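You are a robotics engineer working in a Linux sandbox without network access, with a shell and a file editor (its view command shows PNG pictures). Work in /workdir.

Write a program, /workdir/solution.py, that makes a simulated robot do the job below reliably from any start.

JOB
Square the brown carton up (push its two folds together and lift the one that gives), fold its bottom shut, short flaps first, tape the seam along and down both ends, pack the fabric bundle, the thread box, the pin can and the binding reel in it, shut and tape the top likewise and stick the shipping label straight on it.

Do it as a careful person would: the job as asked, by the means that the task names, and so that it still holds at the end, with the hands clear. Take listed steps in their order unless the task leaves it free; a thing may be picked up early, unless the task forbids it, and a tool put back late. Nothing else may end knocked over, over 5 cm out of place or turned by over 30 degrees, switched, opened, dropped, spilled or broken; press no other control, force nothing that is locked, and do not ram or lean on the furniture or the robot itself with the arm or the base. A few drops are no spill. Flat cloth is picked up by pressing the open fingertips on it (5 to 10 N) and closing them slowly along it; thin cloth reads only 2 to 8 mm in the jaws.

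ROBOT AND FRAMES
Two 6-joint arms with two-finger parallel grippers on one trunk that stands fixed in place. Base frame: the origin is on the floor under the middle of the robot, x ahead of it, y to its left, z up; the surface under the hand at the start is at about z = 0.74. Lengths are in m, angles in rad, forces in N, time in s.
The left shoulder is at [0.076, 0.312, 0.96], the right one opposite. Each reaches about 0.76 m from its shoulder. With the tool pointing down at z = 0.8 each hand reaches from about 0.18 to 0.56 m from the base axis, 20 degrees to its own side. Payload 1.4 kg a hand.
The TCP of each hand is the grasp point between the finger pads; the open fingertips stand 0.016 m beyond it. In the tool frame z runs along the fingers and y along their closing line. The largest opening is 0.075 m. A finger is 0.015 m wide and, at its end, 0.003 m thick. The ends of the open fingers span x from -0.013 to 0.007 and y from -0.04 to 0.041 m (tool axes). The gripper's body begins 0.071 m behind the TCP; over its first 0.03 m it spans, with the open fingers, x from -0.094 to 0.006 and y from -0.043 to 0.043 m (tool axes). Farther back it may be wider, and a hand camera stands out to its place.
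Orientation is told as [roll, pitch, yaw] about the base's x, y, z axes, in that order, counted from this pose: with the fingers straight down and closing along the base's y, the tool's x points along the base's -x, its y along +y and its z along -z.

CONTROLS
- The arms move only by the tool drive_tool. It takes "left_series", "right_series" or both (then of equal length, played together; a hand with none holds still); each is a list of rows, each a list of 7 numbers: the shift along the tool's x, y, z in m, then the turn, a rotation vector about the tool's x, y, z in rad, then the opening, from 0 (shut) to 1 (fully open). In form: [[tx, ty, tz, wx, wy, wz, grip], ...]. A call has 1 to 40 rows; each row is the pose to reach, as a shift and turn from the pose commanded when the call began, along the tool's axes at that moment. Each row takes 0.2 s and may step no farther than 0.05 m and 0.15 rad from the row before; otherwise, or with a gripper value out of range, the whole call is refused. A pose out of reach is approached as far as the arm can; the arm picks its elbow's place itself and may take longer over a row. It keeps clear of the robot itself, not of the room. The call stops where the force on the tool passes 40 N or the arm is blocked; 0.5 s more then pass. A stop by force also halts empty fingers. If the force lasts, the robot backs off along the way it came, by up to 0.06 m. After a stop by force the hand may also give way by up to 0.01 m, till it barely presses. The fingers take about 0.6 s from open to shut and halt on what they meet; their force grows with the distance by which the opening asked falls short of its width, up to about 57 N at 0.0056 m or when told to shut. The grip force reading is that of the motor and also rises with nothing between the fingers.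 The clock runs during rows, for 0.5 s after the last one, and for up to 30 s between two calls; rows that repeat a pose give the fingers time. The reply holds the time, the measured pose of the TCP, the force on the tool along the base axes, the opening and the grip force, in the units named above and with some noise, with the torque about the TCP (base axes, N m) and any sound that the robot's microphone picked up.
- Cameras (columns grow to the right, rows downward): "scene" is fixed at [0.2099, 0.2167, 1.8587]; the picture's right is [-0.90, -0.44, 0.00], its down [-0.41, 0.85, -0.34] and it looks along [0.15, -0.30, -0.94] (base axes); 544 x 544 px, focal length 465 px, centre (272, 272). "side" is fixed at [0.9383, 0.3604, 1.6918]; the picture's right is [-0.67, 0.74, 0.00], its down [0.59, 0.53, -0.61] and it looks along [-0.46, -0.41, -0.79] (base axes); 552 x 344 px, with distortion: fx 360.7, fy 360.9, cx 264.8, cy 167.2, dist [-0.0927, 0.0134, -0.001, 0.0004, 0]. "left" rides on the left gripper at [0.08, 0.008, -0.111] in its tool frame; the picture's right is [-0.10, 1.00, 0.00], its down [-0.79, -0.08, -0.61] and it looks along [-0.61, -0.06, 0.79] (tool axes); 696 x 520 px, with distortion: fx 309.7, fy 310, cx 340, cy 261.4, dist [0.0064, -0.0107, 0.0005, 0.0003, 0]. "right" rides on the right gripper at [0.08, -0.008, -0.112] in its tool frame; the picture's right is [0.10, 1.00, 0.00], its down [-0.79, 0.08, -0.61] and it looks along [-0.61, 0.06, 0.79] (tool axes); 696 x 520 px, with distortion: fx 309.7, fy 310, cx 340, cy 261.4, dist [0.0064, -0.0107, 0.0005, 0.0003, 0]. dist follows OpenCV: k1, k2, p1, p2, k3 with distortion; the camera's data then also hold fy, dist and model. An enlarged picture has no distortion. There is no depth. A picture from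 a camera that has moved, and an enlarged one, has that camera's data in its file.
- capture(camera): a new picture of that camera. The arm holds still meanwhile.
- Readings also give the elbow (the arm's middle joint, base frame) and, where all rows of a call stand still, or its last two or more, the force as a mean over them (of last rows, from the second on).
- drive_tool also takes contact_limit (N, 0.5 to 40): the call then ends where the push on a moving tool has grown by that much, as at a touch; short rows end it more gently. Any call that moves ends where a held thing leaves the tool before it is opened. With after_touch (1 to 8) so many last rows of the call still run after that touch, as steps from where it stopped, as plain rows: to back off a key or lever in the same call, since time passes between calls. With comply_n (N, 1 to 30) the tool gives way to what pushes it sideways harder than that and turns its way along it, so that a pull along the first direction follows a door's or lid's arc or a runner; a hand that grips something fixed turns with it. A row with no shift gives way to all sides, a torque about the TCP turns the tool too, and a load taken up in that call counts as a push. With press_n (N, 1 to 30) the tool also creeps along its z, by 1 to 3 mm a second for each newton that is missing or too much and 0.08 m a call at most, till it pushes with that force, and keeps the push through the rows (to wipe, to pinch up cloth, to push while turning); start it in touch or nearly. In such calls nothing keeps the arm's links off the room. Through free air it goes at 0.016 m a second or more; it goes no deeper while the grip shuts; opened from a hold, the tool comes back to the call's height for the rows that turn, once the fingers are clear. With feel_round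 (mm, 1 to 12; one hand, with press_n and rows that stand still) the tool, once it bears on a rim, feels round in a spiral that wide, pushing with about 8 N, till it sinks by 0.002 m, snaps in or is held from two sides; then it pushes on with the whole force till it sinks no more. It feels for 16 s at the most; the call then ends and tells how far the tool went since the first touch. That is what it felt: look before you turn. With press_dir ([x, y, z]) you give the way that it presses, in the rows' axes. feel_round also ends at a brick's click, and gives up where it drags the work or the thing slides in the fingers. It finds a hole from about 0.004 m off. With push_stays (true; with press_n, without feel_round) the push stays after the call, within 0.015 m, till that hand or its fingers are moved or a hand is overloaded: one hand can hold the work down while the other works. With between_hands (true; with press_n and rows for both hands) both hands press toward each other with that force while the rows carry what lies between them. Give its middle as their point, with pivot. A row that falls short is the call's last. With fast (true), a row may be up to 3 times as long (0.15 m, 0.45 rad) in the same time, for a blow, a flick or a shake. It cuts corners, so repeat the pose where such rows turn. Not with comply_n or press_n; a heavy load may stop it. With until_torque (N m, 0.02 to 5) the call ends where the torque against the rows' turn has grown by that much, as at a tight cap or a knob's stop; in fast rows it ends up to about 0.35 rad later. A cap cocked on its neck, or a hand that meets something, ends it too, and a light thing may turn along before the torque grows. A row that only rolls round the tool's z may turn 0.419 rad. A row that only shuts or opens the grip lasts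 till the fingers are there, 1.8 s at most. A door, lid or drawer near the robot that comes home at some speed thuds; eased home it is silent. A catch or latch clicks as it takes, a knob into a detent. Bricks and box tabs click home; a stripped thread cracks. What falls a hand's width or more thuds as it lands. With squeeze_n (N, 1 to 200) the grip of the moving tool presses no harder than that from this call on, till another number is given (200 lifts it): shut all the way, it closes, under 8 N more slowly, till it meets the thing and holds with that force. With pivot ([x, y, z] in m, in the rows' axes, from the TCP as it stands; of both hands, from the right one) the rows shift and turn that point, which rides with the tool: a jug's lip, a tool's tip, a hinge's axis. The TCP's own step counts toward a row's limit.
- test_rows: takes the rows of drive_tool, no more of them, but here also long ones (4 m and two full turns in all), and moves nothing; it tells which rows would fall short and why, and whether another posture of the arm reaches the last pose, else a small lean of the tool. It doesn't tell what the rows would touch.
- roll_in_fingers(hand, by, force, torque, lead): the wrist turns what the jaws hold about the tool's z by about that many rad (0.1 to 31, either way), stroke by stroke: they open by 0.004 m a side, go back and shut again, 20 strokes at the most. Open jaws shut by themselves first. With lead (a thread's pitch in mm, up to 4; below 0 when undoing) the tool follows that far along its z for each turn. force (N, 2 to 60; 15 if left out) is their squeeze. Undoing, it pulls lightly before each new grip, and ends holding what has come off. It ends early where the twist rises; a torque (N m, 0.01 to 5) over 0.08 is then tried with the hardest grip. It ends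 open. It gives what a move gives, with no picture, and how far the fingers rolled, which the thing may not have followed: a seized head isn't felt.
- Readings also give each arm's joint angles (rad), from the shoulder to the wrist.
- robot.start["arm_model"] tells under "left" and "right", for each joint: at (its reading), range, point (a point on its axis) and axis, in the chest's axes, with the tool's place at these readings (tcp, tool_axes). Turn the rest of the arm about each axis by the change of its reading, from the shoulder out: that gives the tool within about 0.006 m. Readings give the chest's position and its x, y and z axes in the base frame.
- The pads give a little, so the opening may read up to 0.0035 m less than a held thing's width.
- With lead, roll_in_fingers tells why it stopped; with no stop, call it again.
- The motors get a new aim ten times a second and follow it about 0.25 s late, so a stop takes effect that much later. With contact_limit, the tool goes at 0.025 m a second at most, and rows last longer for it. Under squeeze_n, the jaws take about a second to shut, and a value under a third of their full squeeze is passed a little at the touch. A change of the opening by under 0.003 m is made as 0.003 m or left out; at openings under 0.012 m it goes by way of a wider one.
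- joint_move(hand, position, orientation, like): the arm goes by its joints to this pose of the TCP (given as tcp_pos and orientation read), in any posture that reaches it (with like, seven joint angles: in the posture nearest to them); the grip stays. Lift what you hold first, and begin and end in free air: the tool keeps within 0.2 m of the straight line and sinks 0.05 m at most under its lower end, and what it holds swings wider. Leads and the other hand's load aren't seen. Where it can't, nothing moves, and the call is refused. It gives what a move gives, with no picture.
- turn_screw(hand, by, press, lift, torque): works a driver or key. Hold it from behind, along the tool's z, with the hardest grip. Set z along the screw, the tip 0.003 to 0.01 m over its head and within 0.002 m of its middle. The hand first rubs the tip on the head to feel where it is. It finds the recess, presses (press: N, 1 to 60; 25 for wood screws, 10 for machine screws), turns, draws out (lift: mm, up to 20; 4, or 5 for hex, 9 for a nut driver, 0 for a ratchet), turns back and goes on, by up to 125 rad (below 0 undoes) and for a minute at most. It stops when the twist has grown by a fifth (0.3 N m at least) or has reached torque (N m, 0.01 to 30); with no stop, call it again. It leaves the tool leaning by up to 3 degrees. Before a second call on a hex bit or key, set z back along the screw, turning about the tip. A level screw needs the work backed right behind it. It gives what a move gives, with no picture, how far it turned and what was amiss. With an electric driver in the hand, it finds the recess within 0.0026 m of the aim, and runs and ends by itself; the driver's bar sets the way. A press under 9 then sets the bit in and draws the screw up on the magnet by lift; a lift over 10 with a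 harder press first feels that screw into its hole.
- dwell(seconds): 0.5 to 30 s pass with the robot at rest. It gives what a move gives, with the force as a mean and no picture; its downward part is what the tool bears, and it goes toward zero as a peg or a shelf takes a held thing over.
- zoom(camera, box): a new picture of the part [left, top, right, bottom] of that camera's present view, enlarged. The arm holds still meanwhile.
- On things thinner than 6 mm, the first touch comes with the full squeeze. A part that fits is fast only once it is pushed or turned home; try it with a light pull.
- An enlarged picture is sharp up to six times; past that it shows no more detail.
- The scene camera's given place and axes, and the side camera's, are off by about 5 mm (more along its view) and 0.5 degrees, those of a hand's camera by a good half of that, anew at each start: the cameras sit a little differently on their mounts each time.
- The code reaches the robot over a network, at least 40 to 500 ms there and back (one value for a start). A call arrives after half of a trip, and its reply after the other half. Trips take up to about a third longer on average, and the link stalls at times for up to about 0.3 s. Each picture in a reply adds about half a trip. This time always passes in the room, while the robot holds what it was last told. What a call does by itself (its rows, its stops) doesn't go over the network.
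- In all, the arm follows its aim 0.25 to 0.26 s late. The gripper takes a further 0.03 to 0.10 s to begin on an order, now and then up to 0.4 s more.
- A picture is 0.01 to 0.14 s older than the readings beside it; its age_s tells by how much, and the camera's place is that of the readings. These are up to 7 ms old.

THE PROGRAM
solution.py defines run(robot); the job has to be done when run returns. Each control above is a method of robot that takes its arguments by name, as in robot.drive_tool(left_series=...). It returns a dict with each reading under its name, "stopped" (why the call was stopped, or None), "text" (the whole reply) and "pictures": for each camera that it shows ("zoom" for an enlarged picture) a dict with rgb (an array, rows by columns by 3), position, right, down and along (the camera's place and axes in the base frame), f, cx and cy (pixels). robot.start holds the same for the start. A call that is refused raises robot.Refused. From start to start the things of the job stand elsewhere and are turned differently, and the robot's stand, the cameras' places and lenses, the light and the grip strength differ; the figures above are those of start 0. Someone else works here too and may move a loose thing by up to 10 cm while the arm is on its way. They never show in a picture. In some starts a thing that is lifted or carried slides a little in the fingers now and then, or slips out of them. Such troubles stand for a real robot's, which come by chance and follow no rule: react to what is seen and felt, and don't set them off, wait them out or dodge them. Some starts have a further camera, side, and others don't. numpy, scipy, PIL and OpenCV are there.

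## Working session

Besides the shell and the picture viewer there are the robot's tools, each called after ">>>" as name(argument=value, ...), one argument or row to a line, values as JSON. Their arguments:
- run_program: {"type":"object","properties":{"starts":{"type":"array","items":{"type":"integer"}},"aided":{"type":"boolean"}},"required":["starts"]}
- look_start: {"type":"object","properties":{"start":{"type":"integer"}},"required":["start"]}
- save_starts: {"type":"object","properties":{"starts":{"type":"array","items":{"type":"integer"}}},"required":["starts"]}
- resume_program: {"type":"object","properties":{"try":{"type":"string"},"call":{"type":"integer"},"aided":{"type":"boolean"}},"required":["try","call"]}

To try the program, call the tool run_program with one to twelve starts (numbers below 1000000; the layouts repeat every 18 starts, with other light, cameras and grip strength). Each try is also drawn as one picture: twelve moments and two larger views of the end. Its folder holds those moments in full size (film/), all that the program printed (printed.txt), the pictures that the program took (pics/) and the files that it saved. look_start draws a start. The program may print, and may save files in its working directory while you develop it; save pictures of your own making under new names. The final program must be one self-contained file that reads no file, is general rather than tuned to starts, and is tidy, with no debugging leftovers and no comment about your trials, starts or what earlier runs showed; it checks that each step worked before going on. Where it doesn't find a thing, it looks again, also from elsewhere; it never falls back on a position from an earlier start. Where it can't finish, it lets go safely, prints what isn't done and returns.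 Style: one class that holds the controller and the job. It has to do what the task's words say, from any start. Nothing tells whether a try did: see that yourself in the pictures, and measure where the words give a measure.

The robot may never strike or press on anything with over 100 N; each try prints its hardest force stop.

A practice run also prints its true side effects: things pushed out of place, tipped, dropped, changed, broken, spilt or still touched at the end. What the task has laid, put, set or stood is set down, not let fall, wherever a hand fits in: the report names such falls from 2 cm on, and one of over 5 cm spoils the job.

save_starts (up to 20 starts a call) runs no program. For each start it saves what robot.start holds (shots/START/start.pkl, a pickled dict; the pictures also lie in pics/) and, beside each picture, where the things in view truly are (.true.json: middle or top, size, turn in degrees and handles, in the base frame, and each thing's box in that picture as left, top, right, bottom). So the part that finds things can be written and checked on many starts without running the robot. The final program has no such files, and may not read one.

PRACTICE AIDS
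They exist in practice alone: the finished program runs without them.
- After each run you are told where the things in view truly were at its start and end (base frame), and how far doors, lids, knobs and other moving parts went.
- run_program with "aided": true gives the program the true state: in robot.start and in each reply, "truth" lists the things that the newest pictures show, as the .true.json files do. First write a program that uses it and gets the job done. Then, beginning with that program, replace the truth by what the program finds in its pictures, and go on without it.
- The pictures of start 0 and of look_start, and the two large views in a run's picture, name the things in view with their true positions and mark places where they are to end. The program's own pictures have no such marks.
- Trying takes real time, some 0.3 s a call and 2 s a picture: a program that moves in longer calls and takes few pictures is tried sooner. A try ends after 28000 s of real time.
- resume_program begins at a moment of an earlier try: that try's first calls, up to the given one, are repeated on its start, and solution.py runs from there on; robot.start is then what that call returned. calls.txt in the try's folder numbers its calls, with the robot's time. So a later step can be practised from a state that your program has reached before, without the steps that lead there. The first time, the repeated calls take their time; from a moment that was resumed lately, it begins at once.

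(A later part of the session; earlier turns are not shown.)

```bash
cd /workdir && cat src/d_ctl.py
```

```text
def require(condition, complaint):
    if not condition:
        raise RuntimeError(complaint)


class Packer:
    """The controller of both arms, what it knows of the table, and the job."""

    def __init__(self, robot):
        self.robot = robot
        self.readings = dict(robot.start)
        self.arm_error = {hand: np.zeros(12) for hand in SIDE}
        self.lag = {hand: np.zeros(6) for hand in SIDE}
        self.load = dict.fromkeys(SIDE)  # the name of what a hand carries, and the grasp on it
        self.way, self.sent, self.adrift = {}, {}, set()
        self.take_over()
        views = {camera: view_of(robot.start['pictures'][camera]) for camera in ('scene', *SIDE)}
        self.mount = {hand: on(inverse(self.pose(hand)), Pose(*views[hand][:2])) for hand in SIDE}
        self.whole, self.scene_error = views['scene'], np.zeros(6)
        self.sounds = ''
        self.things, self.last_seen, self.taken_from = {}, {}, {}
        self.carton = self.edge = self.room = self.zone = None
        self.bench = self.flat_spot = self.gun_spot = None
        self.room_made = False

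    # ------------------------------------------------------------ moving

    def call(self, control, **arguments):
        """Uses one of the robot's controls, and keeps the readings and sounds that come back."""
        reply = getattr(self.robot, control)(**arguments)
        self.readings.update(reply)
        self.sounds += ''.join(line for line in reply.get('text', '').splitlines() if 'heard' in line)
        return reply

    def read_joints(self, hand):
        return np.delete(vec(*self.readings[hand + '_joint angles']), 2)

    def pose(self, hand):
        return truly(hand, self.read_joints(hand), self.arm_error[hand])

    def opening(self, hand):
        return self.readings[hand + '_opening']

    def arrived(self, hands, slack):
        """Whether these hands have come this near to their waypoints."""
        return all(norm(self.pose(hand).p - self.way[hand].p) < slack for hand in hands)

    def take_over(self):
        """Goes on from where the arms stand; their aims are not known exactly till they are anchored."""
        for hand in SIDE:
            q, grip = self.read_joints(hand), 0 if self.load[hand] else min(self.opening(hand) / JAWS, 1)
            self.way[hand] = Way(*self.pose(hand), grip)
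            self.sent[hand] = np.append(q + self.deflection(hand, q, ZERO, ZERO), grip)
            self.adrift.add(hand)

    def deflection(self, hand, q, force, at):
        """How far the joints yield to this force and to the gun's weight."""
        pose, points, axes = chain(hand, q)
        moments = np.cross(pose.p + pose.R @ at - points, force)
        if self.load[hand] and self.load[hand][0] == GUN:
            gun = on(pose, inverse(self.load[hand][1]))
            moments += np.cross(gun.p + gun.R @ vec(.05, .01, GUN_MIDDLE) - points, Z * GUN_WEIGHT)
        return (moments * axes).sum(1) / STIFFNESS

    def midway(self, hand, goal, share, by_joints):
        """The joint angles part of the way to a waypoint, and the aim that holds them there."""
        start, error = self.way[hand], self.arm_error[hand]
        if by_joints:
            pose = forward(hand, solve(hand, start) * (1 - share) + solve(hand, goal) * share)
        else:
            pose = between(start, goal, share)
        q = solve(hand, shifted(pose, -error[6:9] - pose.R @ error[9:]))
        force = start.force * (1 - share) + goal.force * share
        return q, q + self.deflection(hand, q, force, goal.at) - error[:6]

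    def tcp(self, hand, aim):
        return on(forward(hand, aim[:6]), Pose(TIP_TO_TCP, np.eye(3)))

    def rows_needed(self, hand, aims, step):
        """Into how many rows a path must be cut so that none is longer than a step."""
        poses = [self.tcp(hand, aim) for aim in aims]
        widest = max(max(norm(a.p - b.p) / step, norm(rotation_vector(a.R @ b.R.T)) / min(step * 8, .14))
                     for a, b in zip(poses, poses[1:]))
        return int(widest * (len(poses) - 1)) + 1

    def move(self, *stations, step=.02, by_joints=False, **options):
        """Takes the hands through stations, each a dict with a waypoint for every hand that moves."""
        aims = {hand: [self.sent[hand]] for hand in stations[0]}
        for hand, goal in itertools.chain(*[station.items() for station in stations]):
            nearest = forward(hand, np.clip(solve(hand, goal), LOWEST, HIGHEST))
            require(norm(nearest.p - goal.p) < .015, f'a pose is out of reach of the {hand} hand')
        for station in stations:
            count = max(self.rows_needed(hand, [self.midway(hand, goal, i / 6, by_joints)[1] for i in range(7)], step)
                        for hand, goal in station.items())
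            for hand, goal in station.items():
                before, grip = self.midway(hand, goal, 0, False)[0], self.way[hand].grip
                goal = goal._replace(grip=grip) if goal.grip is None else goal
                for share in np.arange(1, count + 1) / count:
                    q, aim = self.midway(hand, goal, share, by_joints)
                    self.lag[hand] = np.clip(self.lag[hand] + 2 * (q - before), -FRICTION_LAG, FRICTION_LAG)
                    aims[hand].append(np.append(np.clip(aim + self.lag[hand], LOWEST, HIGHEST),
                                                grip + (goal.grip - grip) * share))
                    before = q
                self.way[hand] = goal
        self.play(aims, options)

    def play(self, aims, options):
        """Sends lists of joint aims, each with a grip, as rows that are short enough."""
        rows = []
        for i in range(1, len(next(iter(aims.values())))):
            parts = max(self.rows_needed(hand, aim[i - 1:i + 1], .048) for hand, aim in aims.items())
            rows += [{hand: aim[i - 1] + (aim[i] - aim[i - 1]) * (k + 1) / parts for hand, aim in aims.items()}
                     for k in range(parts)]
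        for first in range(0, len(rows), 40):
            series = {}
            for hand in aims:
                start = inverse(self.tcp(hand, self.sent[hand]))
                steps = [(on(start, self.tcp(hand, row[hand])), row[hand]) for row in rows[first:first + 40]]
                series[hand + '_series'] = [np.r_[pose.p, rotation_vector(pose.R), np.clip(aim[6], 0, 1)].tolist()
                                            for pose, aim in steps]
                self.sent[hand] = steps[-1][1]
            if stopped := self.drive(**series, **options):
                self.take_over()
                break
        lost = [hand for hand, load in self.load.items() if f'({hand} hand): the held thing left' in (stopped or '')
                or (load and load[0] != LABEL and self.opening(hand) < .012)]
        for hand in lost:
            if self.load[hand] and self.load[hand][0] != LABEL:
                self.things[self.load[hand][0]] = lying(*self.pose(hand).p[:2], 0)
            self.load[hand] = None
        require(not lost, 'a thing has slipped out of the jaws')
        require(not stopped, f'a move was {stopped}')

    def drive(self, **arguments):
        """Plays rows, and tells what became of them unless they ran to their end."""
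        try:
            reply = self.call('drive_tool', **arguments)
        except self.robot.Refused:
            return 'refused'
        short = {hand for hand in SIDE if f'{hand} hand out of reach' in reply['text']}
        self.adrift |= short
        behind = any(abs(self.read_joints(hand)[:3] - self.sent[hand][:3]).max() > .25 for hand in short)
        return reply['stopped'] or ('cut short' if behind else None)

    def go(self, hand, *ways, **options):
        self.move(*[{hand: way} for way in ways], **options)

    def both(self, *makers, **options):
        """Moves both hands through the waypoints that each maker gives for a hand."""
        self.move(*[{hand: maker(hand) for hand in SIDE} for maker in makers], **options)

    def grip(self, hands, opening, newtons=200):
        self.move({hand: self.way[hand]._replace(grip=opening) for hand in hands}, squeeze_n=newtons)

    def posts(self, *skipped):
        """Cylinders that cover the trunk and all that is on the table."""
        posts = [TRUNK]
        posts += [carried(pose, POSTS[name]) for name, pose in self.things.items() if name not in skipped]
        if self.carton and 'carton' not in skipped:
            posts.append(carton_posts(self.carton))
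        return np.vstack(posts)

    def balls(self, hand, q, grip):
        """Balls that cover an arm and its load."""
        balls = arm_balls(hand, q, grip)
        if not self.load[hand]:
            return balls
        name, grasp = self.load[hand]
        return np.vstack([balls, carried(on(forward(hand, q), inverse(grasp)), BALLS[name])])

    def route(self, hand, goal, other_way):
        """Waypoints that lead a hand by its joints to a goal without touching anything."""
        start, posts = self.way[hand], self.posts()
        grip = max(start.grip, goal.grip or 0)
        other = self.balls(OTHER[hand], solve(OTHER[hand], other_way), 1)

        def room(q):
            balls = self.balls(hand, q, grip)
            return min((balls[:, 2] - balls[:, 3]).min() - TABLE, post_gap(balls, posts),
                       ball_gap(balls, other) - .02)

        ends = [(q, room(q)) for q in (solve(hand, start), solve(hand, goal))]

        def shortfall(vias):
            knots = [ends[0][0], *[solve(hand, via) for via in vias], ends[1][0]]
            path = np.vstack([np.linspace(a, b, int(abs(b - a).max() / .1) + 3) for a, b in zip(knots, knots[1:])])
            return max(min(.03, *[free - .004 + .08 * norm(q - end) for end, free in ends]) - room(q) for q in path)

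        def lifted(way, up, back):
            return eased(hand, Way(way.p + Z * up - outward(hand, way.p) * back, way.R))

        middle = Way(*forward(hand, (ends[0][0] + ends[1][0]) / 2))
        choices = [[]] + [[lifted(way, up, back) for way in ways]
                          for up, back in ((.04, 0), (.05, .05), (.1, .02), (.1, .1), (.16, .06), (.2, 0), (.22, .1))
                          for ways in ([goal], [start], [start, goal], [start, middle, goal])]
        tried = []
        for vias in choices:
            if not vias or margin(hand, *vias) > 0:
                tried.append((shortfall(vias), vias))
                if tried[-1][0] <= 0:
                    break
        lack, vias = min(tried, key=lambda pair: pair[0])
        require(lack < .022, f'there is no free way for the {hand} hand')
        return [*vias, goal]

    def travel(self, **goals):
        """Takes hands through free air to their goals."""
        routes = {hand: self.route(hand, goal, goals.get(OTHER[hand], self.way[OTHER[hand]]))
                  for hand, goal in goals.items()}
        self.move(*[{hand: route[min(i, len(route) - 1)] for hand, route in routes.items()}
                    for i in range(max(map(len, routes.values())))],
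                  step=.03 if any(self.load[hand] for hand in goals) else .045, by_joints=True)
        for hand in goals:
            if hand in self.adrift or not self.arrived([hand], .012):
                self.anchor(hand)
            require(self.arrived([hand], .03), f'the {hand} hand is held up')

    def anchor(self, hand):
        """Tells an arm its aim outright, since rows only add to the aim that it has."""
        tcp = self.tcp(hand, self.sent[hand])
        with contextlib.suppress(self.robot.Refused):
            self.call('joint_move', hand=hand, position=tcp.p.tolist(),
                      orientation=Rotation.from_matrix(tcp.R @ DOWN).as_euler('xyz').tolist(),
                      like=np.insert(self.sent[hand][:6], 2, 0).tolist())
            self.adrift.discard(hand)

    def park(self, *hands):
        """Takes hands out of the scene camera's view of the table."""
        away = {hand: parked(hand) for hand in hands or SIDE if norm(self.way[hand].p - parked(hand).p) > .001}
        if away:
            self.travel(**away)

    # ------------------------------------------------------------ seeing

    def zoom(self, *box):
        return self.call('zoom', camera='scene', box=[int(v) for v in box])['pictures']['zoom']

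    def close_up(self, point, half):
        """The scene camera's enlarged view of what lies this far round a point."""
        size = vec(*self.whole.image.shape[1::-1])
        reach = size / size.min() * min(half * self.whole.focal[0] / norm(self.whole.p - point), size.min() / 2)
        middle = np.clip(project(self.whole, point), reach, size - reach)
        return nudged(view_of(self.zoom(*(middle - reach), *(middle + reach))), self.scene_error)

    def overview(self):
        """The scene camera's whole view, put together from its enlarged quarters."""
        rows, columns = (n // 2 for n in self.whole.image.shape[:2])
        tiles = [[self.zoom(x, y, x + columns, y + rows) for x in (0, columns)] for y in (0, rows)]
        rgb = np.vstack([np.hstack([tile['rgb'] for tile in row]) for row in tiles])
        return nudged(view_of({**tiles[0][0], 'rgb': rgb}), self.scene_error)

    def hand_view(self, hand):
        view = view_of(self.call('capture', camera=hand)['pictures'][hand])
        return view._replace(**on(self.pose(hand), self.mount[hand])._asdict())

    def unhidden(self, view):
        """The mask of the pixels that no arm hides."""
        mask = np.ones(view.image.shape[:2], np.uint8)
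        for hand in SIDE:
            balls = self.balls(hand, solve(hand, self.pose(hand)), self.opening(hand) / JAWS)
            depths = (balls[:, :3] - view.p) @ view.R[:, 2]
            for pixel, depth, radius in zip(project(view, balls[:, :3]), depths, balls[:, 3]):
                if depth > .07:
                    cv2.circle(mask, tuple(map(int, pixel)), int((radius + .003) * view.focal[0] / depth) + 6, 0, -1)
        return mask

    def over_table(self, points):
        """How far points lie behind the table's edge."""
        return points[..., 0] - self.edge[0] - self.edge[1] * points[..., 1]

    def usable(self, view):
        """The mask of the pixels in which brown card can be told from what lies behind it."""
        pixels = np.dstack(np.indices(view.image.shape[:2])[::-1]).astype(float)
        return self.unhidden(view) * (self.over_table(ground(view, pixels, TABLE)) > .008)

    def viewpoints(self, hand, target, count):
        """Poses from which a hand's camera sees a target: the highest, and others as unlike as can be."""
        posts, mount, found = self.posts(), self.mount[hand], []
        sight = mount.R @ unit(vec(0, -.25, 1))
        swing = bearing(outward(hand, target))
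        for pitch, swerve, roll, distance in itertools.product(
                (0, -20, -40, -55), (-35, 0, 35), (-100, -50, 0, 50, 100), (.3, .38)):
            R = turn(Z, swing) @ turn(Y, pitch) @ turn(X, swerve) @ DOWN @ turn(Z, roll)
            way = Way(target - R @ (mount.p + sight * distance), R, 1)
            balls = hand_balls(way, 1)
            if (margin(hand, way) > .15 and (R @ sight)[2] < -.6 and way.p[0] > .27 and balls[:, 0].max() < .66
                    and balls[:, 2].min() > TABLE + .12 and post_gap(balls, posts) > .04):
                found.append((solve(hand, way) * vec(1, 1, 1, 1.5, 2, 1), way))
        chosen = sorted(found, key=lambda pair: -place(pair[1], mount.p)[2])[:1]
        while len(chosen) < min(count, len(found)):
            chosen.append(max(found, key=lambda pair: min(norm(pair[0] - q) for q, _ in chosen)))
        return [way for _, way in sorted(chosen, key=lambda pair: pair[0][5])]

    def note(self, name, view, middle, half):
        """Looks for a thing outside the carton, and keeps its pose if it is seen."""
        if self.carton and self.carton.down == SHUT:
            outline = cv2.convexHull(np.int32(project(view, CORNERS @ panels(self.carton)).reshape(-1, 2)))
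            view = view._replace(image=cv2.fillConvexPoly(view.image.copy(), outline, (0, 0, 0)))
        if pose := name in DRUMS and detect_fallen(name, view, middle, half):
            self.things[name], self.last_seen[name] = pose, None
        elif pose := detect(name, view, middle, half):
            self.things[name], self.last_seen[name] = pose, view
        return pose

    def fallen(self, name):
        """Whether a thing lies on its rim, so that no view of its top is kept."""
        return self.last_seen[name] is None

    def survey(self, names):
        """Finds things anywhere on the table, if need be with a hand's camera."""
        self.park()
        view = self.overview()
        for name in [name for name in names if not self.note(name, view, *WORKTOP)]:
            self.search(name)
        return view

    def search(self, name):
        """Looks for a thing with the hands' cameras, first where it last was."""
        for hand in sorted(SIDE, key=lambda hand: hand != HANDLER[name]):
            targets = [self.things[name].p] if name in self.things else []
            for target in targets + [vec(x, y * SIDE[hand], TABLE) for y in (.5, .3, .1) for x in (.42, .58)]:
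                for way in self.viewpoints(hand, target, 1):
                    self.travel(**{hand: way})
                    if self.note(name, self.hand_view(hand), target, vec(.28, .28)):
                        return self.park()
            self.park()
        raise RuntimeError(f'the {name} is nowhere to be seen')

    def find(self, name):
        """Where a thing is now."""
        before = self.things.get(name)
        if not (before and self.note(name, self.close_up(before.p, .2), before.p, vec(.2, .2))):
            self.survey([name])
        return self.things[name]

    def look_closely(self, hand, name):
        """Corrects a thing's place by the hand's camera, and tells by how much."""
        view, before = self.hand_view(hand), self.things[name]
        if self.fallen(name):
            require(now := self.note(name, view, before.p, vec(.08, .08)), f'the {name} has moved')
            self.things[name] = Pose(now.p, before.R)
            return norm(now.p - before.p)
        middle = place(before, GUN_HUB if name == GUN else Z * ITEMS[name][2])
        half = np.full(2, .042 if name == GUN else round(.4 * ITEMS[name][0], 3))
        known = plan_of(self.last_seen[name], middle, half, middle[2])
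        seen, usable = (plan_of(view._replace(image=image), middle, half + .024, middle[2]).image
                        for image in (view.image, self.unhidden(view)))
        score, shift = likeness(known.image, seen, usable > 0)
        require(score > .38, f'the {name} has moved')
        self.things[name], self.last_seen[name] = shifted(before, shift), shifted(self.last_seen[name], shift)
        return norm(shift)

    def find_carton(self, *guesses, anywhere=False):
        """The carton's pose, from the guess that comes nearest to what the cameras show."""
        def look(view, least, turns=range(-60, 61, 5), far=.2):
            nonlocal best
            tries = [changed(guess, 0, 0, yaw) for guess in guesses for yaw in turns]
            carton, fit = fit_carton(view, tries, self.usable(view), far)
            if fit > max(best, least):
                self.carton, self.last_seen['carton'], best = carton, view, fit

        best, expected = 0, guesses[0].p
        self.park()
        if not anywhere:
            look(self.close_up(expected, .28), FAIR_FIT, range(-12, 13, 6), .08)
        if best < GOOD_FIT:
            look(self.close_up(expected, .4), FAIR_FIT)
        for hand in SIDE:
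            if not best and (ways := self.viewpoints(hand, expected, 1)):
                self.travel(**{hand: ways[0]})
                look(self.hand_view(hand), GOOD_FIT)
                self.park()
        require(best, 'the carton does not look as it should')
        return self.carton

    def map_table(self):
        """Finds the things, the table's edge and the flat carton."""
        view = self.survey([*ITEMS, GUN, LABEL])
        self.edge = table_edge(plan_of(view, *WORKTOP, TABLE))
        middle = (self.things[GUN].p[1] + self.things[LABEL].p[1]) / 2
        self.find_carton(on_its_side(self.edge[0] + .15, middle, 0, 2), anywhere=True)

    def map_room(self):
        """Notes how much bare table lies round each spot; the hands' cameras show the table's ends."""
        plan = plan_of(self.overview(), *WORKTOP, TABLE)
        free = clear(plan.image)
        points = plan.corner + np.dstack(np.indices(free.shape)) / 1000
        ends = {hand: vec(.5, .5 * SIDE[hand], TABLE) for hand in SIDE}
        self.travel(**{hand: self.viewpoints(hand, end, 1)[0] for hand, end in ends.items()})
        for hand, end in ends.items():
            free |= clear(plan_of(self.hand_view(hand), *WORKTOP, TABLE).image) & (norm(points - end[:2]) < .25)
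        self.park()
        free, depth = free.astype(np.uint8), self.over_table(points)
        for x, y, _, radius in self.posts(LABEL):
            cv2.circle(free, tuple(map(int, (vec(x, y) - plan.corner)[::-1] * 1000)), int(radius * 1000) + 30, 1, -1)
        free = (cv2.morphologyEx(free, cv2.MORPH_CLOSE, disc(9)) * (depth < .03) | free) * (depth > 0) * (depth < .45)
        self.room = Plan(plan.corner, cv2.distanceTransform(free, cv2.DIST_L2, 3) / 1000)

    def sighting(self, view, reaches):
        """The flat carton's outline in a view whose pose is only roughly known, or None."""
        def shape(x):
            return blocks_on(on(view, inverse(nudged(view, x))), blocks)

        blocks = panels(self.carton)
        usable = cv2.morphologyEx(bare(view.image).astype(np.uint8), cv2.MORPH_DILATE, disc(5))
        x, match = fit_outline(view, shape, vec(.02, .02, .02, .08, .08, .08), *card_edges(view), usable, reaches)
        good = abs(misses(view, edge_points(shape(x)), match)) < 1.5
        likely = norm(x[:3]) < max(.05, .15 * norm(view.p - self.carton.p)) and norm(x[3:]) < .26
        sound = likely and good.sum() > max(40, .7 * len(good))
        return [part[good] for part in match] if sound else None

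    def calibrate(self):
        """Finds the joints' offsets and the cameras' errors from views of the flat carton."""
        sights = []
        for hand in SIDE:
            for way in self.viewpoints(hand, self.carton.p, 8):
                self.travel(**{hand: way})
                sights.append((hand, self.read_joints(hand), self.hand_view(hand)))
            self.park()
        before = self.carton
        require(norm(self.find_carton(before).p - before.p) < .003, 'the carton has moved')
        sights = [(*sight, self.sighting(sight[2], (36, 24, 14, 7, 3, 3))) for sight in sights]
        sights = [sight for sight in sights if sight[3]]
        scene = self.close_up(self.carton.p, .25)
        scene_match = self.sighting(scene, (6, 3, 3))
        require(scene_match and all(sum(s[0] == hand for s in sights) > 3 for hand in SIDE),
                'the cameras do not show the flat carton well')
        lens = vec(.002, .002, .004, .005, .005, .005)
        arm = np.r_[np.radians([.7, 1, 1.2, 2, 1.7, 3]), [.005] * 3, [.004] * 3, lens]
        spread = np.r_[.1, .1, 20, lens * 2, arm, arm]
        own = {hand: [view._replace(**self.mount[hand]._asdict()) for h, _, view, _ in sights if h == hand]
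               for hand in SIDE}
        tips = {hand: fingertips(views, project(views[0], OPEN_TIPS)) for hand, views in own.items()}

        def errors(x):
            arms = dict(zip(SIDE, np.split(x[9:], 2)))
            points = edge_points(panels(changed(self.carton, *x[:3])))
            pixels = [misses(nudged(scene, x[3:9]), points, scene_match) / 3]
            cameras = {hand: nudged(own[hand][0], arms[hand][12:]) for hand in SIDE}
            pixels += [misses(on(truly(hand, q, arms[hand]), cameras[hand]), points, match) / 3
                       for hand, q, _, match in sights]
            pixels += [(project(cameras[hand], OPEN_TIPS) - tips[hand]).ravel() for hand in SIDE]
            return np.r_[np.concatenate(pixels), x / spread]

        x = least_squares(errors, np.zeros(len(spread)), x_scale=spread, max_nfev=20).x
        self.scene_error = x[3:9]
        for hand, error in zip(SIDE, np.split(x[9:], 2)):
            self.arm_error[hand], self.mount[hand] = error[:12], nudged(self.mount[hand], error[12:])
```

```bash
cd /workdir && sed -n 1,330p src/e_job.py
```

```text
    # ------------------------------------------------------------ loose things

    def room_round(self, posts):
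        """How far cylinders stay from the table's edge and from what is no part of the job."""
        return (sample(self.room.image, (posts[:, :2] - self.room.corner)[:, ::-1] * 1000) - posts[:, 3]).min()

    def comfort(self, name, pose, grasp, posts):
        """How well a grasp on a thing can be reached, up to 1; below 0 it cannot."""
        way = on(pose, grasp)
        reach = margin(HANDLER[name], way, shifted(way, Z * HOVER)) / .15
        if reach < 0:
            return -np.inf
        balls = hand_balls(way, way.grip)
        return min(reach, post_gap(balls, posts) / .01, ((balls[:, 2] - balls[:, 3]).min() - TABLE) / .004, 1)

    def best_grasp(self, name, grasps):
        """The comfort of the best of these grasps on a thing, and that grasp."""
        posts = self.posts(name)
        if self.fallen(name):  # on its rim, it rolls out of jaws that close at a slant to its axis
            grasps = [grasp for axis in (Y, X) for grasp in grasps if abs(grasp.R[:, 1] @ axis) > cos(10)]
        return max(((self.comfort(name, self.things[name], grasp, posts), grasp) for grasp in grasps),
                   key=lambda pair: pair[0])

    def kept_free(self, name):
        """Cylinders that cover where a thing must not lie: the work zone and, for an item, the gun's place."""
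        if name == GUN:
            return self.zone
        return np.vstack([self.zone, carried(self.gun_spot, POSTS[GUN] + vec(0, 0, 0, .015))])

    def best_spot(self, name, grasp, *ignored):
        """A free place outside the work zone to set a thing down, and to take it from for its use."""
        posts, grasps = self.posts(name, *ignored), working_grasps(name)
        later_grasps = grasps[::1 + len(grasps) // 6]
        taken = np.vstack([posts, self.kept_free(name)])
        items, spots = self.posts(name, 'carton'), []
        for x, y, yaw in itertools.product(np.arange(.3, .68, .02), np.arange(.1, .74, .02) * SIDE[HANDLER[name]],
                                           range(0, 360, 10 if name == GUN else 30)):
            spot = lying(x, y, yaw)
            covered = carried(spot, POSTS[name])
            free = min(self.room_round(covered), level_gap(covered, taken), .025) / .025
            if free > 0 and (free := min(free, self.comfort(name, spot, grasp, posts))) > 0:
                free = min(free, max(self.comfort(name, spot, later, posts) for later in later_grasps))
                if free > 0:
                    spots.append((free + 5 * min(level_gap(covered, items), .04) - abs(y) / 3, spot))
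        require(spots, f'there is no room for the {name}')
        return max(spots, key=lambda pair: pair[0])[1]

    def pick(self, name, grasps):
        """Lifts a thing that has just been found."""
        hand, width = HANDLER[name], HANDLE_WIDTH if name == GUN else ITEMS[name][1]
        comfort, grasp = self.best_grasp(name, grasps)
        require(comfort > -.5, f'the {name} cannot be grasped where it lies')
        for _ in range(3):
            self.travel(**{hand: shifted(on(self.things[name], grasp), Z * HOVER)})
            if self.look_closely(hand, name) < .009:
                break
        way = on(self.things[name], grasp)
        self.go(hand, shifted(way, Z * HOVER * .8), way, step=.012)
        self.grip([hand], 0, 200 if name == GUN else 12)
        slack = .032 if self.fallen(name) else .009
        require(abs(self.opening(hand) - width + .003) < slack, f'the jaws have missed the {name}')
        self.taken_from[hand] = self.things.pop(name)
        held = on(inverse(self.taken_from[hand]), self.pose(hand))
        self.load[hand] = name, shifted(grasp, grasp.R @ ((held.p - grasp.p) @ grasp.R * vec(1, 0, 1)))
        self.go(hand, shifted(way, Z * HOVER, grip=0), step=.012)

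    def gauge_gun(self):
        """Corrects the grasp on the gun by how far it is seen to have slid and sagged in the jaws."""
        grasp = self.load['right'][1]
        offset = hub_offset(on(grasp, on(inverse(self.pose('right')), self.hand_view('right'))))
        require(offset is not None and norm(offset) < .03, 'the tape gun sits badly in the jaws')
        pivot = place(grasp, TIP_TO_TCP) - X * offset[0]
        R = rotation(Y * offset[2] / (GUN_HUB - pivot)[0])
        self.load['right'] = GUN, on(Pose(GUN_HUB - R @ (GUN_HUB + offset), R), grasp)

    def put(self, hand, spot):
        """Sets what a hand carries down on the table."""
        name, grasp = self.load[hand]
        way = on(spot, grasp)._replace(grip=0)
        self.travel(**{hand: shifted(way, Z * HOVER)})
        self.go(hand, way, step=.01)
        self.load[hand], self.things[name] = None, spot
        self.go(hand, way)
        self.grip([hand], grasp.grip)
        self.go(hand, shifted(self.way[hand], Z * HOVER))

    def drag(self, start, goal, spots):
        """Slides a thing to a goal with the back of a fingertip on each of these spots of it."""
        def spot(hand, share):
            return place(between(start, goal, share), spots[hand])

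        def pads(share, height, down, pull=0):
            return {hand: pad(hand, spot(hand, share) + Z * height,
                              np.tanh((spot(hand, 1) - spot(hand, 0)) / .01) * pull - Z * down) for hand in spots}

        self.travel(**pads(0, .03, 0))
        self.move(pads(0, 0, 0), pads(0, 0, 4), *[pads(share / 4, 0, 4, 2.2) for share in range(1, 5)],
                  pads(1, 0, 4), step=.01)
        self.move(pads(1, .03, 0))

    def pull_clear(self, name):
        """Slides an item that lies too far out, or too near to something, to where it can be grasped."""
        def merit(goal):
            path = np.vstack([carried(between(item, goal, share / 4), POSTS[name]) for share in range(1, 5)])
            if level_gap(path, others) < leeway or self.room_round(path) < 0:
                return -np.inf
            comfort = max(self.comfort(name, goal, grasp, others) for grasp in moving_grasps(name))
            return max(comfort, -5) + .3 * (level_gap(path[-3:], self.zone) > .01) - 3 * norm(goal.p - item.p)

        item, others = self.things[name], self.posts(name, 'carton' if self.carton.skew < 3 else None)
        leeway = min(level_gap(carried(item, POSTS[name]), others) - .003, .005)
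        goal = max((on(item, lying(far * cos(angle), far * sin(angle), 0, 0))
                    for far in (.04, .07, .1, .13) for angle in range(0, 360, 15)), key=merit)
        self.drag(item, goal, {HANDLER[name]: Z * ITEMS[name][2]})
        self.things[name] = goal
        self.park()

    def relocate(self, name):
        """Moves a thing out of the work zone, to where it lies well for its use."""
        self.find(name)
        comfort, grasp = self.best_grasp(name, moving_grasps(name))
        if comfort < .3 and name in ITEMS:
            return self.pull_clear(name)
        spot = self.best_spot(name, grasp)
        self.pick(name, [grasp])
        self.put(HANDLER[name], spot)
        self.park()

    def fetch(self, name):
        """Lifts a thing with a grasp that suits its use."""
        for _ in range(4):
            self.find(name)
            if self.best_grasp(name, working_grasps(name))[0] > .3:
                break
            self.relocate(name)
        self.pick(name, working_grasps(name))

    # ------------------------------------------------------------ the job

    def plan_zone(self):
        """Chooses where to open the carton and where to work on it, clear of the label's feeder."""
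        feeder = carried(self.things[LABEL], POSTS[LABEL])
        sheet = np.array([(x, y, 0, .025) for x in np.linspace(-.103, .103, 6) for y in np.linspace(-.163, .163, 9)])
        hands = np.array([(0, .24, 0, .05), (0, -.22, 0, .05), (.06, -.23, 0, .05)])
        tumble = np.array([(x, y, 0, .04) for x in (-.04, .03, .1) for y in (-.07, 0, .07)])
        start = lying(*self.carton.p[:2], heading(self.carton))
        leeway = .02 - min(level_gap(carried(start, sheet), feeder), .015)

        def swept(flat):
            return np.vstack([carried(between(start, flat, share / 6), sheet) for share in range(7)])

        def merit(flat):
            free = min(level_gap(carried(flat, sheet), feeder), level_gap(swept(flat), feeder) + leeway,
                       post_gap(hand_balls(poke(flat, .19, 0), .5), feeder) + .005,
                       self.over_table(carried(flat, hands)).min() - .03)
            return min(free, .02) * 10 - norm((flat.p[:2] - (.48, .01)) * (2, 1))

        def bench_merit(bench):
            crease = solve('left', long_pinch(standing(*bench.p[:2], CREASE_YAW, down=SHUT), FAR, 84))
            free = min(level_gap(carried(bench, tumble), feeder), post_gap(arm_balls('left', crease, 0), feeder) + .005)
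            return min(free, .025) * 10 + bench.p[1]

        self.flat_spot = max((lying(x, y, 0) for x in np.arange(.43, .51, .01) for y in np.arange(-.11, .06, .01)),
                             key=merit)
        self.bench = max((lying(.455, y, 0) for y in np.arange(-.11, -.015, .01)), key=bench_merit)
        self.zone = np.vstack([(*self.bench.p, .19), carried(self.flat_spot, hands), swept(self.flat_spot)])

    def clear_zone(self, names, slack):
        """Moves away those of these things that reach farther than the slack into the work zone."""
        for name in names * 3:
            if level_gap(carried(self.things[name], POSTS[name]), self.kept_free(name)) < -slack:
                self.relocate(name)
                self.find(name)

    def make_room(self):
        """Clears the work zone of items, and lays the gun ready for taping."""
        self.survey([*ITEMS, GUN])
        self.plan_zone()
        self.gun_spot = self.best_spot(GUN, self.best_grasp(GUN, moving_grasps(GUN))[1], *ITEMS)
        self.clear_zone([*ITEMS], .005)
        self.relocate(GUN)
        self.gun_spot, self.room_made = self.things[GUN], True

    def keep_room(self):
        """Sees where the loose things are now, since they may have been moved into the work zone."""
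        self.park()
        view, names = self.overview(), [name for name in self.things if name != LABEL]
        self.clear_zone([name for name in names if self.note(name, view, self.things[name].p, vec(.25, .25))], .02)

    def slide_carton(self, goal, spots):
        """Drags the carton till it is seen at the goal."""
        for slack in (1, 1, 1.2, 1.5):
            self.find_carton(self.carton)
            if max(norm(self.carton.p - goal.p) / .018, abs(heading(self.carton) - heading(goal)) / 5) < slack:
                return
            self.drag(self.carton, goal, spots)
            self.carton = goal
        raise RuntimeError('the carton does not slide into place')

    def open_carton(self):
        """Pushes the two folds together and lifts the left one till the walls give."""
        def touching(height):
            return {'left': poke(flat, half + .009, height), 'right': shifted(stop(flat, -half - .015), Z * height)}

        def contact(hand):
            return place(on(inverse(flat), self.pose(hand)), X * .007 * (hand == 'left'))

        def push(lift, newtons):
            across = vec(0, np.sqrt((2 * half - .004) ** 2 - lift ** 2), lift)
            force = -unit(across) * newtons
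            self.move({'left': poke(flat, fold + across[1], floor + lift - .004, force=force),
                       'right': stop(flat, fold, force=vec(0, -force[1], -8))}, step=.008)
            return norm(contact('left') - contact('right'))

        self.slide_carton(on_its_side(*self.flat_spot.p[:2], 0, 2),
                          {hand: vec(.004, .12 * SIDE[hand], 0) for hand in SIDE})
        flat, half = lying(*self.carton.p[:2], heading(self.carton)), HALF_LENGTH + HALF_WIDTH
        self.travel(**touching(.04))
        self.move(touching(.008), touching(-.015), step=.01)
        floor, fold = contact('left')[2], contact('right')[1]
        push(0, 1)
        length = push(0, 8)
        require(abs(length - 2 * half) < .012, 'the fingers are not on the folds')
        gave = any(push(lift, newtons) < length - .012
                   for lift, newtons in ((.03, 10), (.06, 15), (.09, 20), (.12, 20), (.15, 22), (.18, 26)))
        if not gave:
            push(.06, 12)
            push(0, 4)
        require(gave, 'the folds do not give')
        self.move(*[opened(flat, fold, *step) for step in ((40, 10), (60, 9), (80, 7), (100, 5))], step=.01)
        self.move(*[opened(flat, fold, *step) for step in ((80, 2), (60, 1), (45, 0), (30, 0))], step=.012)
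        self.both(lambda hand: shifted(self.way[hand], vec(0, .025 * SIDE[hand], .04), force=ZERO))
        self.carton = on_its_side(*flat.p[:2], heading(self.carton), 38)
        self.find_carton(*sheared(self.carton, -36, -24, -12, 0, 12))
        require(self.carton.skew > 18, 'the carton has fallen flat again')

    def stand_up(self, goal):
        """Swings the lying carton upright by its upper flap."""
        def merit(choice):
            hand, ways = choice
            free = min(post_gap(arm_balls(hand, solve(hand, way), .7), self.posts('carton')) for way in ways[:2])
            return min(margin(hand, *ways), free * 10 + .03, .08)

        choices = itertools.product((33, 39, 45, 22, 51), ('right', 'left'), (-.06 * cos(goal.skew), 0, -.06))
        hand, ways = max(((hand, raising(hand, self.carton, goal, lean, along)) for lean, hand, along in choices),
                         key=merit)
        self.travel(**{hand: ways[0]})
        self.go(hand, ways[1], step=.015)
        self.hold_card([hand])
        self.go(hand, *ways[2:-1])
        self.carton = goal
        self.grip([hand], .65)
        self.go(hand, ways[-1])

    def holds_card(self, hand):
        return .0008 < self.opening(hand) < .007

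    def hold_card(self, hands):
        self.grip(hands, 0)
        require(all(map(self.holds_card, hands)), 'the jaws have missed a flap')

    def before_bench(self, skew):
        """The upright carton a little nearer than the bench, as far as the table's edge allows."""
        x, y, _ = self.bench.p
        return standing(x - np.clip(self.over_table(self.bench.p) - .075, .012, .032), y, 0, skew)

    def erect(self):
        """Stands the opened carton on its top flaps."""
        if not upright(self.carton):
            self.stand_up(standing(*self.bench.p[:2], 0, self.carton.skew + 8))
            self.find_carton(*sheared(self.carton, -10, 0, 10))

    def square(self):
        """Bends the walls well beyond square, since they spring back."""
        def pinches(carton, height=0):
            return lambda hand: above(hand, squaring_pinch(hand, carton), height)

        self.erect()
        self.travel(**{hand: pinches(self.carton, .07)(hand)._replace(grip=.6) for hand in SIDE})
        self.both(pinches(self.carton), step=.015)
        self.hold_card(SIDE)
        self.both(*[pinches(self.before_bench(skew), .005) for skew in (90, 120, 152)])
        self.carton = standing(*self.bench.p[:2], 0)
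        self.both(pinches(self.before_bench(90), .005), pinches(self.carton, .015), pinches(self.carton))
        self.grip(SIDE, .5)
        self.both(pinches(self.carton, .07))
        self.find_carton(*sheared(self.carton, -45, -30, -15, -5))
        require(self.carton.skew > 76, 'the carton does not stay square')

    def fold_short_flaps(self):
        """Pushes both short flaps in at once, as far beyond level as there is room."""
        def pushes(angle, push=0, gap=0):
            return lambda hand: short_push(hand, carton, angle, push, gap)

        carton = self.carton
        last = 142 if carton.down == OPEN else 122
        self.travel(**{hand: pushes(0, gap=.025)(hand) for hand in SIDE})
        self.both(pushes(0), pushes(15, 3), pushes(35, 6), step=.01)
        if not self.arrived(SIDE, .026):
            self.both(pushes(0, gap=.025))
            raise RuntimeError('a short flap is caught')
        self.both(pushes(60, 6), pushes(90, 5), pushes(110, 4), pushes(last, 4), step=.01)
        folded = self.arrived(SIDE, .026)
        self.both(pushes(110), pushes(85), pushes(60), pushes(40, gap=.02), step=.015)
        self.carton = carton._replace(skew=90, up=(0, last / 2, 0, last / 2))
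        require(folded, 'the short flaps do not go down')
        self.find_carton(self.carton)

    def pinch_long_flap(self, wall):
        way = long_pinch(self.carton, wall, 0)._replace(grip=.6)
        if wall == FAR:
            way = pitched(way, hinge(self.carton, wall).R[:, 1], 10)
        self.travel(left=backed(way, .06))
        self.go('left', way, step=.015)
        self.hold_card(['left'])

    def carry_by_flap(self, wall, angle, yaw):
        """Slides the carton by its pinched flap to the middle of the bench and turns it to this yaw."""
        start = self.carton
        self.carton = standing(*self.bench.p[:2], yaw, 90, start.up, start.down)
        self.go('left', *[long_pinch(start._replace(**between(start, self.carton, share / 3)._asdict()), wall, angle)
                          for share in (1, 2, 3)], step=.01)

    def crease_long_flap(self, wall, start):
        """Bends the pinched flap from this angle down on to the short ones, and lets it spring back."""
        self.go('left', *[long_pinch(self.carton, wall, angle, 2 + angle / 14)
                          for angle in np.linspace(start, 84, 6)[1:]], step=.01)
        require(self.holds_card('left') and self.arrived(['left'], .026), 'a long flap does not go down')
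        self.go('left', long_pinch(self.carton, wall, 62, 2), long_pinch(self.carton, wall, 45), step=.012)
```

```bash
cd /workdir && sed -n '331,$p' src/e_job.py
```

```text
    def release_long_flap(self, near_angle):
        self.grip(['left'], .3)
        self.go('left', backed(self.way['left'], .06))
        self.carton = self.carton._replace(up=(near_angle, 85, 40, 85))
        self.find_carton(self.carton)

    def fold_far_flap(self):
        """Starts the far long flap over the short ones, which the right hand holds down."""
        self.travel(right=short_hold(self.carton, .07))
        self.go('right', short_hold(self.carton, .03), short_hold(self.carton, -.013, 3), step=.01)
        self.pinch_long_flap(FAR)
        self.go('left', *[long_pinch(self.carton, FAR, angle, 2) for angle in (25, 40, 55)], step=.01)
        self.grip(['right'], .1)
        self.go('right', *[shifted(short_hold(self.carton, z), Y * y, grip=.1) for y, z in ((0, .03), (-.02, .1))])
        self.park('right')
        self.carry_by_flap(FAR, 55, CREASE_YAW)
        self.crease_long_flap(FAR, 55)
        self.release_long_flap(0)

    def fold_near_flap(self):
        """Folds the near long flap, and turns the carton by it to where the gun can follow the seam."""
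        self.pinch_long_flap(NEAR)
        self.carry_by_flap(NEAR, 0, 18)
        self.crease_long_flap(NEAR, 0)
        self.carry_by_flap(NEAR, 45, SEAM_YAW)
        self.release_long_flap(40)

    def press_long_flaps(self):
        """Pushes both long flaps level at once, so that they stay low enough for one hand to span them."""
        def pushes(*angle_push_and_gap):
            return {hand: long_push(hand, self.carton, *angle_push_and_gap) for hand in SIDE}

        self.travel(**pushes(18, 0, .015))
        self.move(pushes(25), pushes(50, 2), pushes(70, 5), pushes(91, 7), step=.008)
        self.move(pushes(65, 1), pushes(45), pushes(30, 0, .015), step=.012)
        self.carton = self.carton._replace(up=(47, 85, 47, 85))
        self.find_carton(self.carton)

    def roll(self, *points):
        """Takes the gun's roller through points: y, z, tilt, and its push ahead and down."""
        self.go('right', *[rolling(self.carton, self.load['right'][1], y, z, tilt, vec(0, ahead, -down))
                           for y, z, tilt, ahead, down in points], step=.006)
        roller, goal = (place(pose, self.way['right'].at) for pose in (self.pose('right'), self.way['right']))
        require(norm(roller - goal) < .06, 'the tape gun is held up')
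        return place(inverse(rim(self.carton)), roller)

    def hold_seam(self):
        """Holds both long flaps shut with the open left hand."""
        self.travel(left=seam_hold(self.carton, .075))
        self.go('left', *[seam_hold(self.carton, *step) for step in ((.035, 0), (.02, 4), (.004, 8), (.004, 20))],
                step=.008)
        require(abs(self.pose('left').p[2] - self.way['left'].p[2]) < .012, 'the long flaps do not lie level')

    def start_tape(self):
        """Rolls tape up the right end and on to the middle of the seam."""
        self.travel(right=rolling(self.carton, self.load['right'][1], -ON_END - .035, -.05, 0))
        self.gauge_gun()
        self.sounds = ''
        x, y, _ = self.roll((-ON_END - .03, -.05, 0, 0, 0), (-ON_END, -.05, 0, 0, 0), (-ON_END, -.05, 0, 6.5, 0))
        require(abs(y + ON_END) < .015, "the roller is not on the carton's end")
        self.carton = shifted(self.carton, self.carton.R @ vec(-x, y + ON_END, 0))
        self.roll((-ON_END, -.004, 0, 6.5, 0))
        require('rip' in self.sounds, 'no tape is heard to unroll on the right end')
        require(any(self.roll((-ON_END, z, 0, 2.5, 0))[1] > .018 - ON_END for z in np.arange(.014, .05, .006)),
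                'the roller does not get over the edge')
        z = self.roll((.025 - ON_END, ON_TOP, 0, 1, 1), (.025 - ON_END, ON_TOP, 0, 1, 7), (-.02, ON_TOP, 0, .4, 8))[2]
        require(abs(z - ON_TOP) < .014, 'the roller is not on the seam')
        self.load['right'] = GUN, shifted(self.load['right'][1], X * (ON_TOP - z))

    def end_tape(self):
        """Rolls tape along the rest of the seam and down the left end."""
        carton = self.carton
        self.go('left', seam_hold(carton, .006), seam_hold(carton, .04), step=.01)
        self.go('left', brace(carton, .03), by_joints=True)
        self.go('left', brace(carton, .004), brace(carton, .004, 18), step=.008)
        self.roll((.04, ON_TOP, 28, .4, 8), (ON_END - .03, ON_TOP, 55, .4, 6.5))
        self.roll((ON_END - .012, ON_TOP, 55, 0, 2), (ON_END + .002, .003, 55, 0, .5))
        self.sounds = ''
        self.roll((ON_END, -.008, 55, -2, .5), (ON_END, -.012, 55, -6, .5))
        y = self.roll((ON_END, -.06, 55, -6, .5))[1]
        require(abs(y - ON_END) < .015, "the roller is not on the carton's end")
        require('rip' in self.sounds, 'no tape is heard to unroll on the left end')

    def cut_tape(self):
        """Tilts the gun till its blade bites, lifts both hands and takes the gun back the way it came."""
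        grasp, self.sounds = self.load['right'][1], ''
        for tilt in (34, 26, 18):
            if 'snap' not in self.sounds:
                self.roll((ON_END + .003, -.062, tilt, -6, .5))
        self.roll((ON_END + .003, -.06, 35, 0, 0), (ON_END + .03, -.055, 40, 0, 0))
        self.go('right', rolling(self.carton, grasp, ON_END + .03, .05, 45))
        self.go('left', brace(self.carton, .004), brace(self.carton, .04)._replace(grip=.3), step=.006)
        self.carton = self.carton._replace(up=SHUT)
        self.park('left')
        self.go('right', *[rolling(self.carton, grasp, y, .05, tilt) for y, tilt in ((.04, 28), (-.02, 0), (-.15, 0))])

    def tape(self):
        """Tapes the upper seam along and down both ends, and lays the gun down again."""
        self.fetch(GUN)
        self.hold_seam()
        self.start_tape()
        self.end_tape()
        self.cut_tape()
        self.put('right', self.gun_spot)
        self.find_carton(self.carton)
        require(taped_share(self.last_seen['carton'], self.carton) > .9, 'the tape does not cover the seam')

    def straighten(self, yaw):
        """Turns the shut carton back across the bench."""
        goal = standing(*self.bench.p[:2], yaw, 90, SHUT, self.carton.down)
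        self.slide_carton(goal, {hand: vec(.05 * side, .078 * side, HALF_HEIGHT + CARD) for hand, side in SIDE.items()})

    def lay_on_side(self):
        """Lifts the carton between two fingertips and rolls it on to its far wall."""
        def squeezes(*where):
            return {hand: squeeze(hand, frame, *where) for hand in SIDE}

        self.straighten(0)
        before, frame = self.carton, lying(*self.carton.p[:2], heading(self.carton))
        self.travel(**squeezes(-.035, .125, 35, 0, .03))
        self.move(squeezes(-.035, .125, 35, 0), squeezes(-.035, .125, 35, 7), step=.01)
        self.move(*[squeezes(*where, 7) for where in ((-.03, .15, 42), (-.01, .185, 68), (.01, .18, 97))], step=.005)
        self.move(squeezes(.01, .16, 97, 7), squeezes(.02, .118, 100, 7), step=.006)
        self.move(squeezes(.02, .119, 100, 0), squeezes(.02, .122, 97, 0, .04), step=.01)
        self.carton = on_its_side(*place(frame, X * .02)[:2], heading(before), 90, SHUT)
        on_side = self.find_carton(self.carton)
        self.find_carton(before)
        require(taped_share(self.last_seen['carton'], self.carton) < .5, 'the carton has not swung over')
        self.carton = on_side

    def on_its_bottom(self):
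        """Finds the carton, whose outline is the same on its side as on its bottom, and tells which it is."""
        middle, yaw = place(self.find_carton(self.carton), Z * FLAP / 2), heading(self.carton)
        if gapes(self.last_seen['carton'], middle):
            return upright(self.find_carton(standing(*middle[:2], yaw, down=SHUT)))
        return upright(self.find_carton(on_its_side(middle[0] + FLAP / 2, middle[1], yaw, 90, SHUT)))

    def stand_on_bottom(self):
        if not self.on_its_bottom():
            self.stand_up(standing(*self.bench.p[:2], 0, down=SHUT))
            require(self.on_its_bottom(), 'the carton does not stand on its bottom')

    def pack(self, name):
        """Sets an item down in its corner of the carton."""
        hand = HANDLER[name]
        self.fetch(name)
        ways = lowering(self.carton, *self.load[hand])
        try:
            self.travel(**{hand: ways[0]})
            self.go(hand, *ways[1:], step=.012)
        except RuntimeError:
            if self.load[hand] or norm((self.pose(hand).p - self.carton.p)[:2]) > .12:
                raise
            self.go(hand, ways[0])  # it slipped over the opening, so it may lie inside
            self.find_carton(self.carton)
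            return require(not self.note(name, self.overview(), *WORKTOP), f'the {name} fell beside the carton')
        require(self.pose(hand).p[2] < rim(self.carton).p[2] - .015, f'the {name} does not go into the carton')
        self.load[hand] = None
        self.grip([hand], min((self.opening(hand) + .009) / JAWS, 1))
        self.go(hand, *ways[-2::-1])
        self.find_carton(self.carton)

    def take_label(self):
        """Pinches the end that stands out from the feeder and peels the label off."""
        label = shifted(self.find(LABEL), Z * LABEL_HEIGHT)
        self.travel(left=label_pinch(label, .05, .035)._replace(grip=.4))
        label = fit_label(self.hand_view('left'), label, height_spread=.02)
        require(label, 'the label is not where it was seen')
        self.go('left', label_pinch(label, .04), label_pinch(label), step=.01)
        self.grip(['left'], 0)
        self.load['left'] = LABEL, label_pinch(lying(0, 0, 0, 0))._replace(R=pointing(X, -Y))
        self.go('left', label_pinch(label, -.01, .04), label_pinch(label, -.014, .11), step=.008)

    def label_spot(self):
        return on(rim(self.carton), lying(-.034, 0, -90, CARD))

    def lay_label(self):
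        """Lays the label along the near flap, and lets go of it while the right hand holds it down."""
        self.straighten(LABEL_YAW)
        if not self.load['left']:
            self.take_label()
        spot, grasp = self.label_spot(), self.load['left'][1]
        self.travel(left=laying(spot, grasp, 42, .02))
        label = fit_label(self.close_up(spot.p, .15), on(self.pose('left'), inverse(grasp)), LABEL_DROOP)
        self.load['left'] = None
        require(label, 'the label is not in the jaws')
        grasp = on(inverse(label), Way(*self.pose('left')))
        self.go('left', *[laying(spot, grasp, *step) for step in ((42, .01), (42, 0), (20, 0), (0, 0))], step=.005)
        self.travel(right=stamp(spot, LABEL_THIRD, .03))
        self.go('right', *stamps(spot, LABEL_THIRD, .008)[:-2], step=.01)
        self.go('left', shifted(self.way['left'], Z * .004, grip=.15))
        self.go('left', shifted(self.way['left'], spot.R @ vec(-.04, 0, .002)), step=.005)
        self.move({'left': shifted(self.way['left'], Z * .04), 'right': stamp(spot, .008, .03)})
        self.park('left')

    def press_label(self):
        """Presses the whole label on, and sees whether it lies straight."""
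        spot = self.label_spot()
        self.travel(right=stamp(spot, 0, .03))
        self.go('right', *stamps(spot, -.01, -.029, -.047, .027, .047), stamp(spot, .047, .04), step=.012)
        self.find_carton(self.carton)
        spot = self.label_spot()
        label = fit_label(self.close_up(spot.p, .15), spot)
        require(label and label.R[:, 0] @ spot.R[:, 0] > cos(5), 'the label does not lie straight on the carton')

    def let_go(self):
        """Takes both hands off what they touch, sets down what they carry, and parks them."""
        if not self.arrived(self.adrift, .03):
            self.take_over()
        busy = [hand for hand in ('right', 'left') if norm(self.pose(hand).p - parked(hand).p) > .05]
        if busy:
            self.move({hand: Way(*self.pose(hand), None if self.load[hand] else min(self.opening(hand) / JAWS + .2, 1))
                       for hand in busy})
        for hand in busy:
            way = self.way[hand]
            self.go(hand, above(hand, way, .05) if self.load[hand] else eased(hand, backed(way, .06)))
        for hand, load in self.load.items():
            if load and load[0] != LABEL:
                self.put(hand, self.taken_from[hand])
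        self.park()

    def look_again(self):
        """Finds the carton after a mishap, in which it may have sheared, risen or fallen."""
        if carton := self.carton:
            others = [lie(*carton.p[:2], heading(carton), skew)
                      for lie in (standing, on_its_side) for skew in (25, 45, 65, 85) if shears(carton)]
            self.find_carton(carton, *others)

    def attempt(self, step, *arguments):
        """Does a step; when it fails, lets go, looks at the carton again and begins the step anew."""
        for tries_left in (3, 2, 1, 0):
            try:
                if tries_left < 3:
                    self.let_go()
                    self.look_again()
                if self.room_made:
                    self.keep_room()
                return step(*arguments)
            except (RuntimeError, self.robot.Refused) as trouble:
                if not tries_left:
                    raise
                print(f'Trying again, as {trouble}.')

    def work(self):
        """Does the job, or as much of it as can be done."""
        shut = [(self.fold_short_flaps,), (self.fold_far_flap,), (self.fold_near_flap,), (self.press_long_flaps,)]
        job = {'square the carton up': [(self.map_table,), (self.calibrate,), (self.map_table,), (self.map_room,),
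                                        (self.make_room,), (self.open_carton,), (self.erect,), (self.square,)],
               'fold its bottom shut': shut,
               'tape its bottom': [(self.tape,)],
               'pack it': [(self.lay_on_side,), (self.stand_on_bottom,), *[(self.pack, name) for name in ITEMS]],
               'shut its top': shut,
               'tape its top': [(self.tape,)],
               'stick the label on': [(self.lay_label,), (self.press_label,)]}
        try:
            for part, steps in list(job.items()):
                for step in steps:
                    self.attempt(*step)
                del job[part]
        except (RuntimeError, self.robot.Refused) as trouble:
            print(f'Stopped, as {trouble}. Still to do: {", ".join(job)}.')
            with contextlib.suppress(RuntimeError, self.robot.Refused):
                self.let_go()
```

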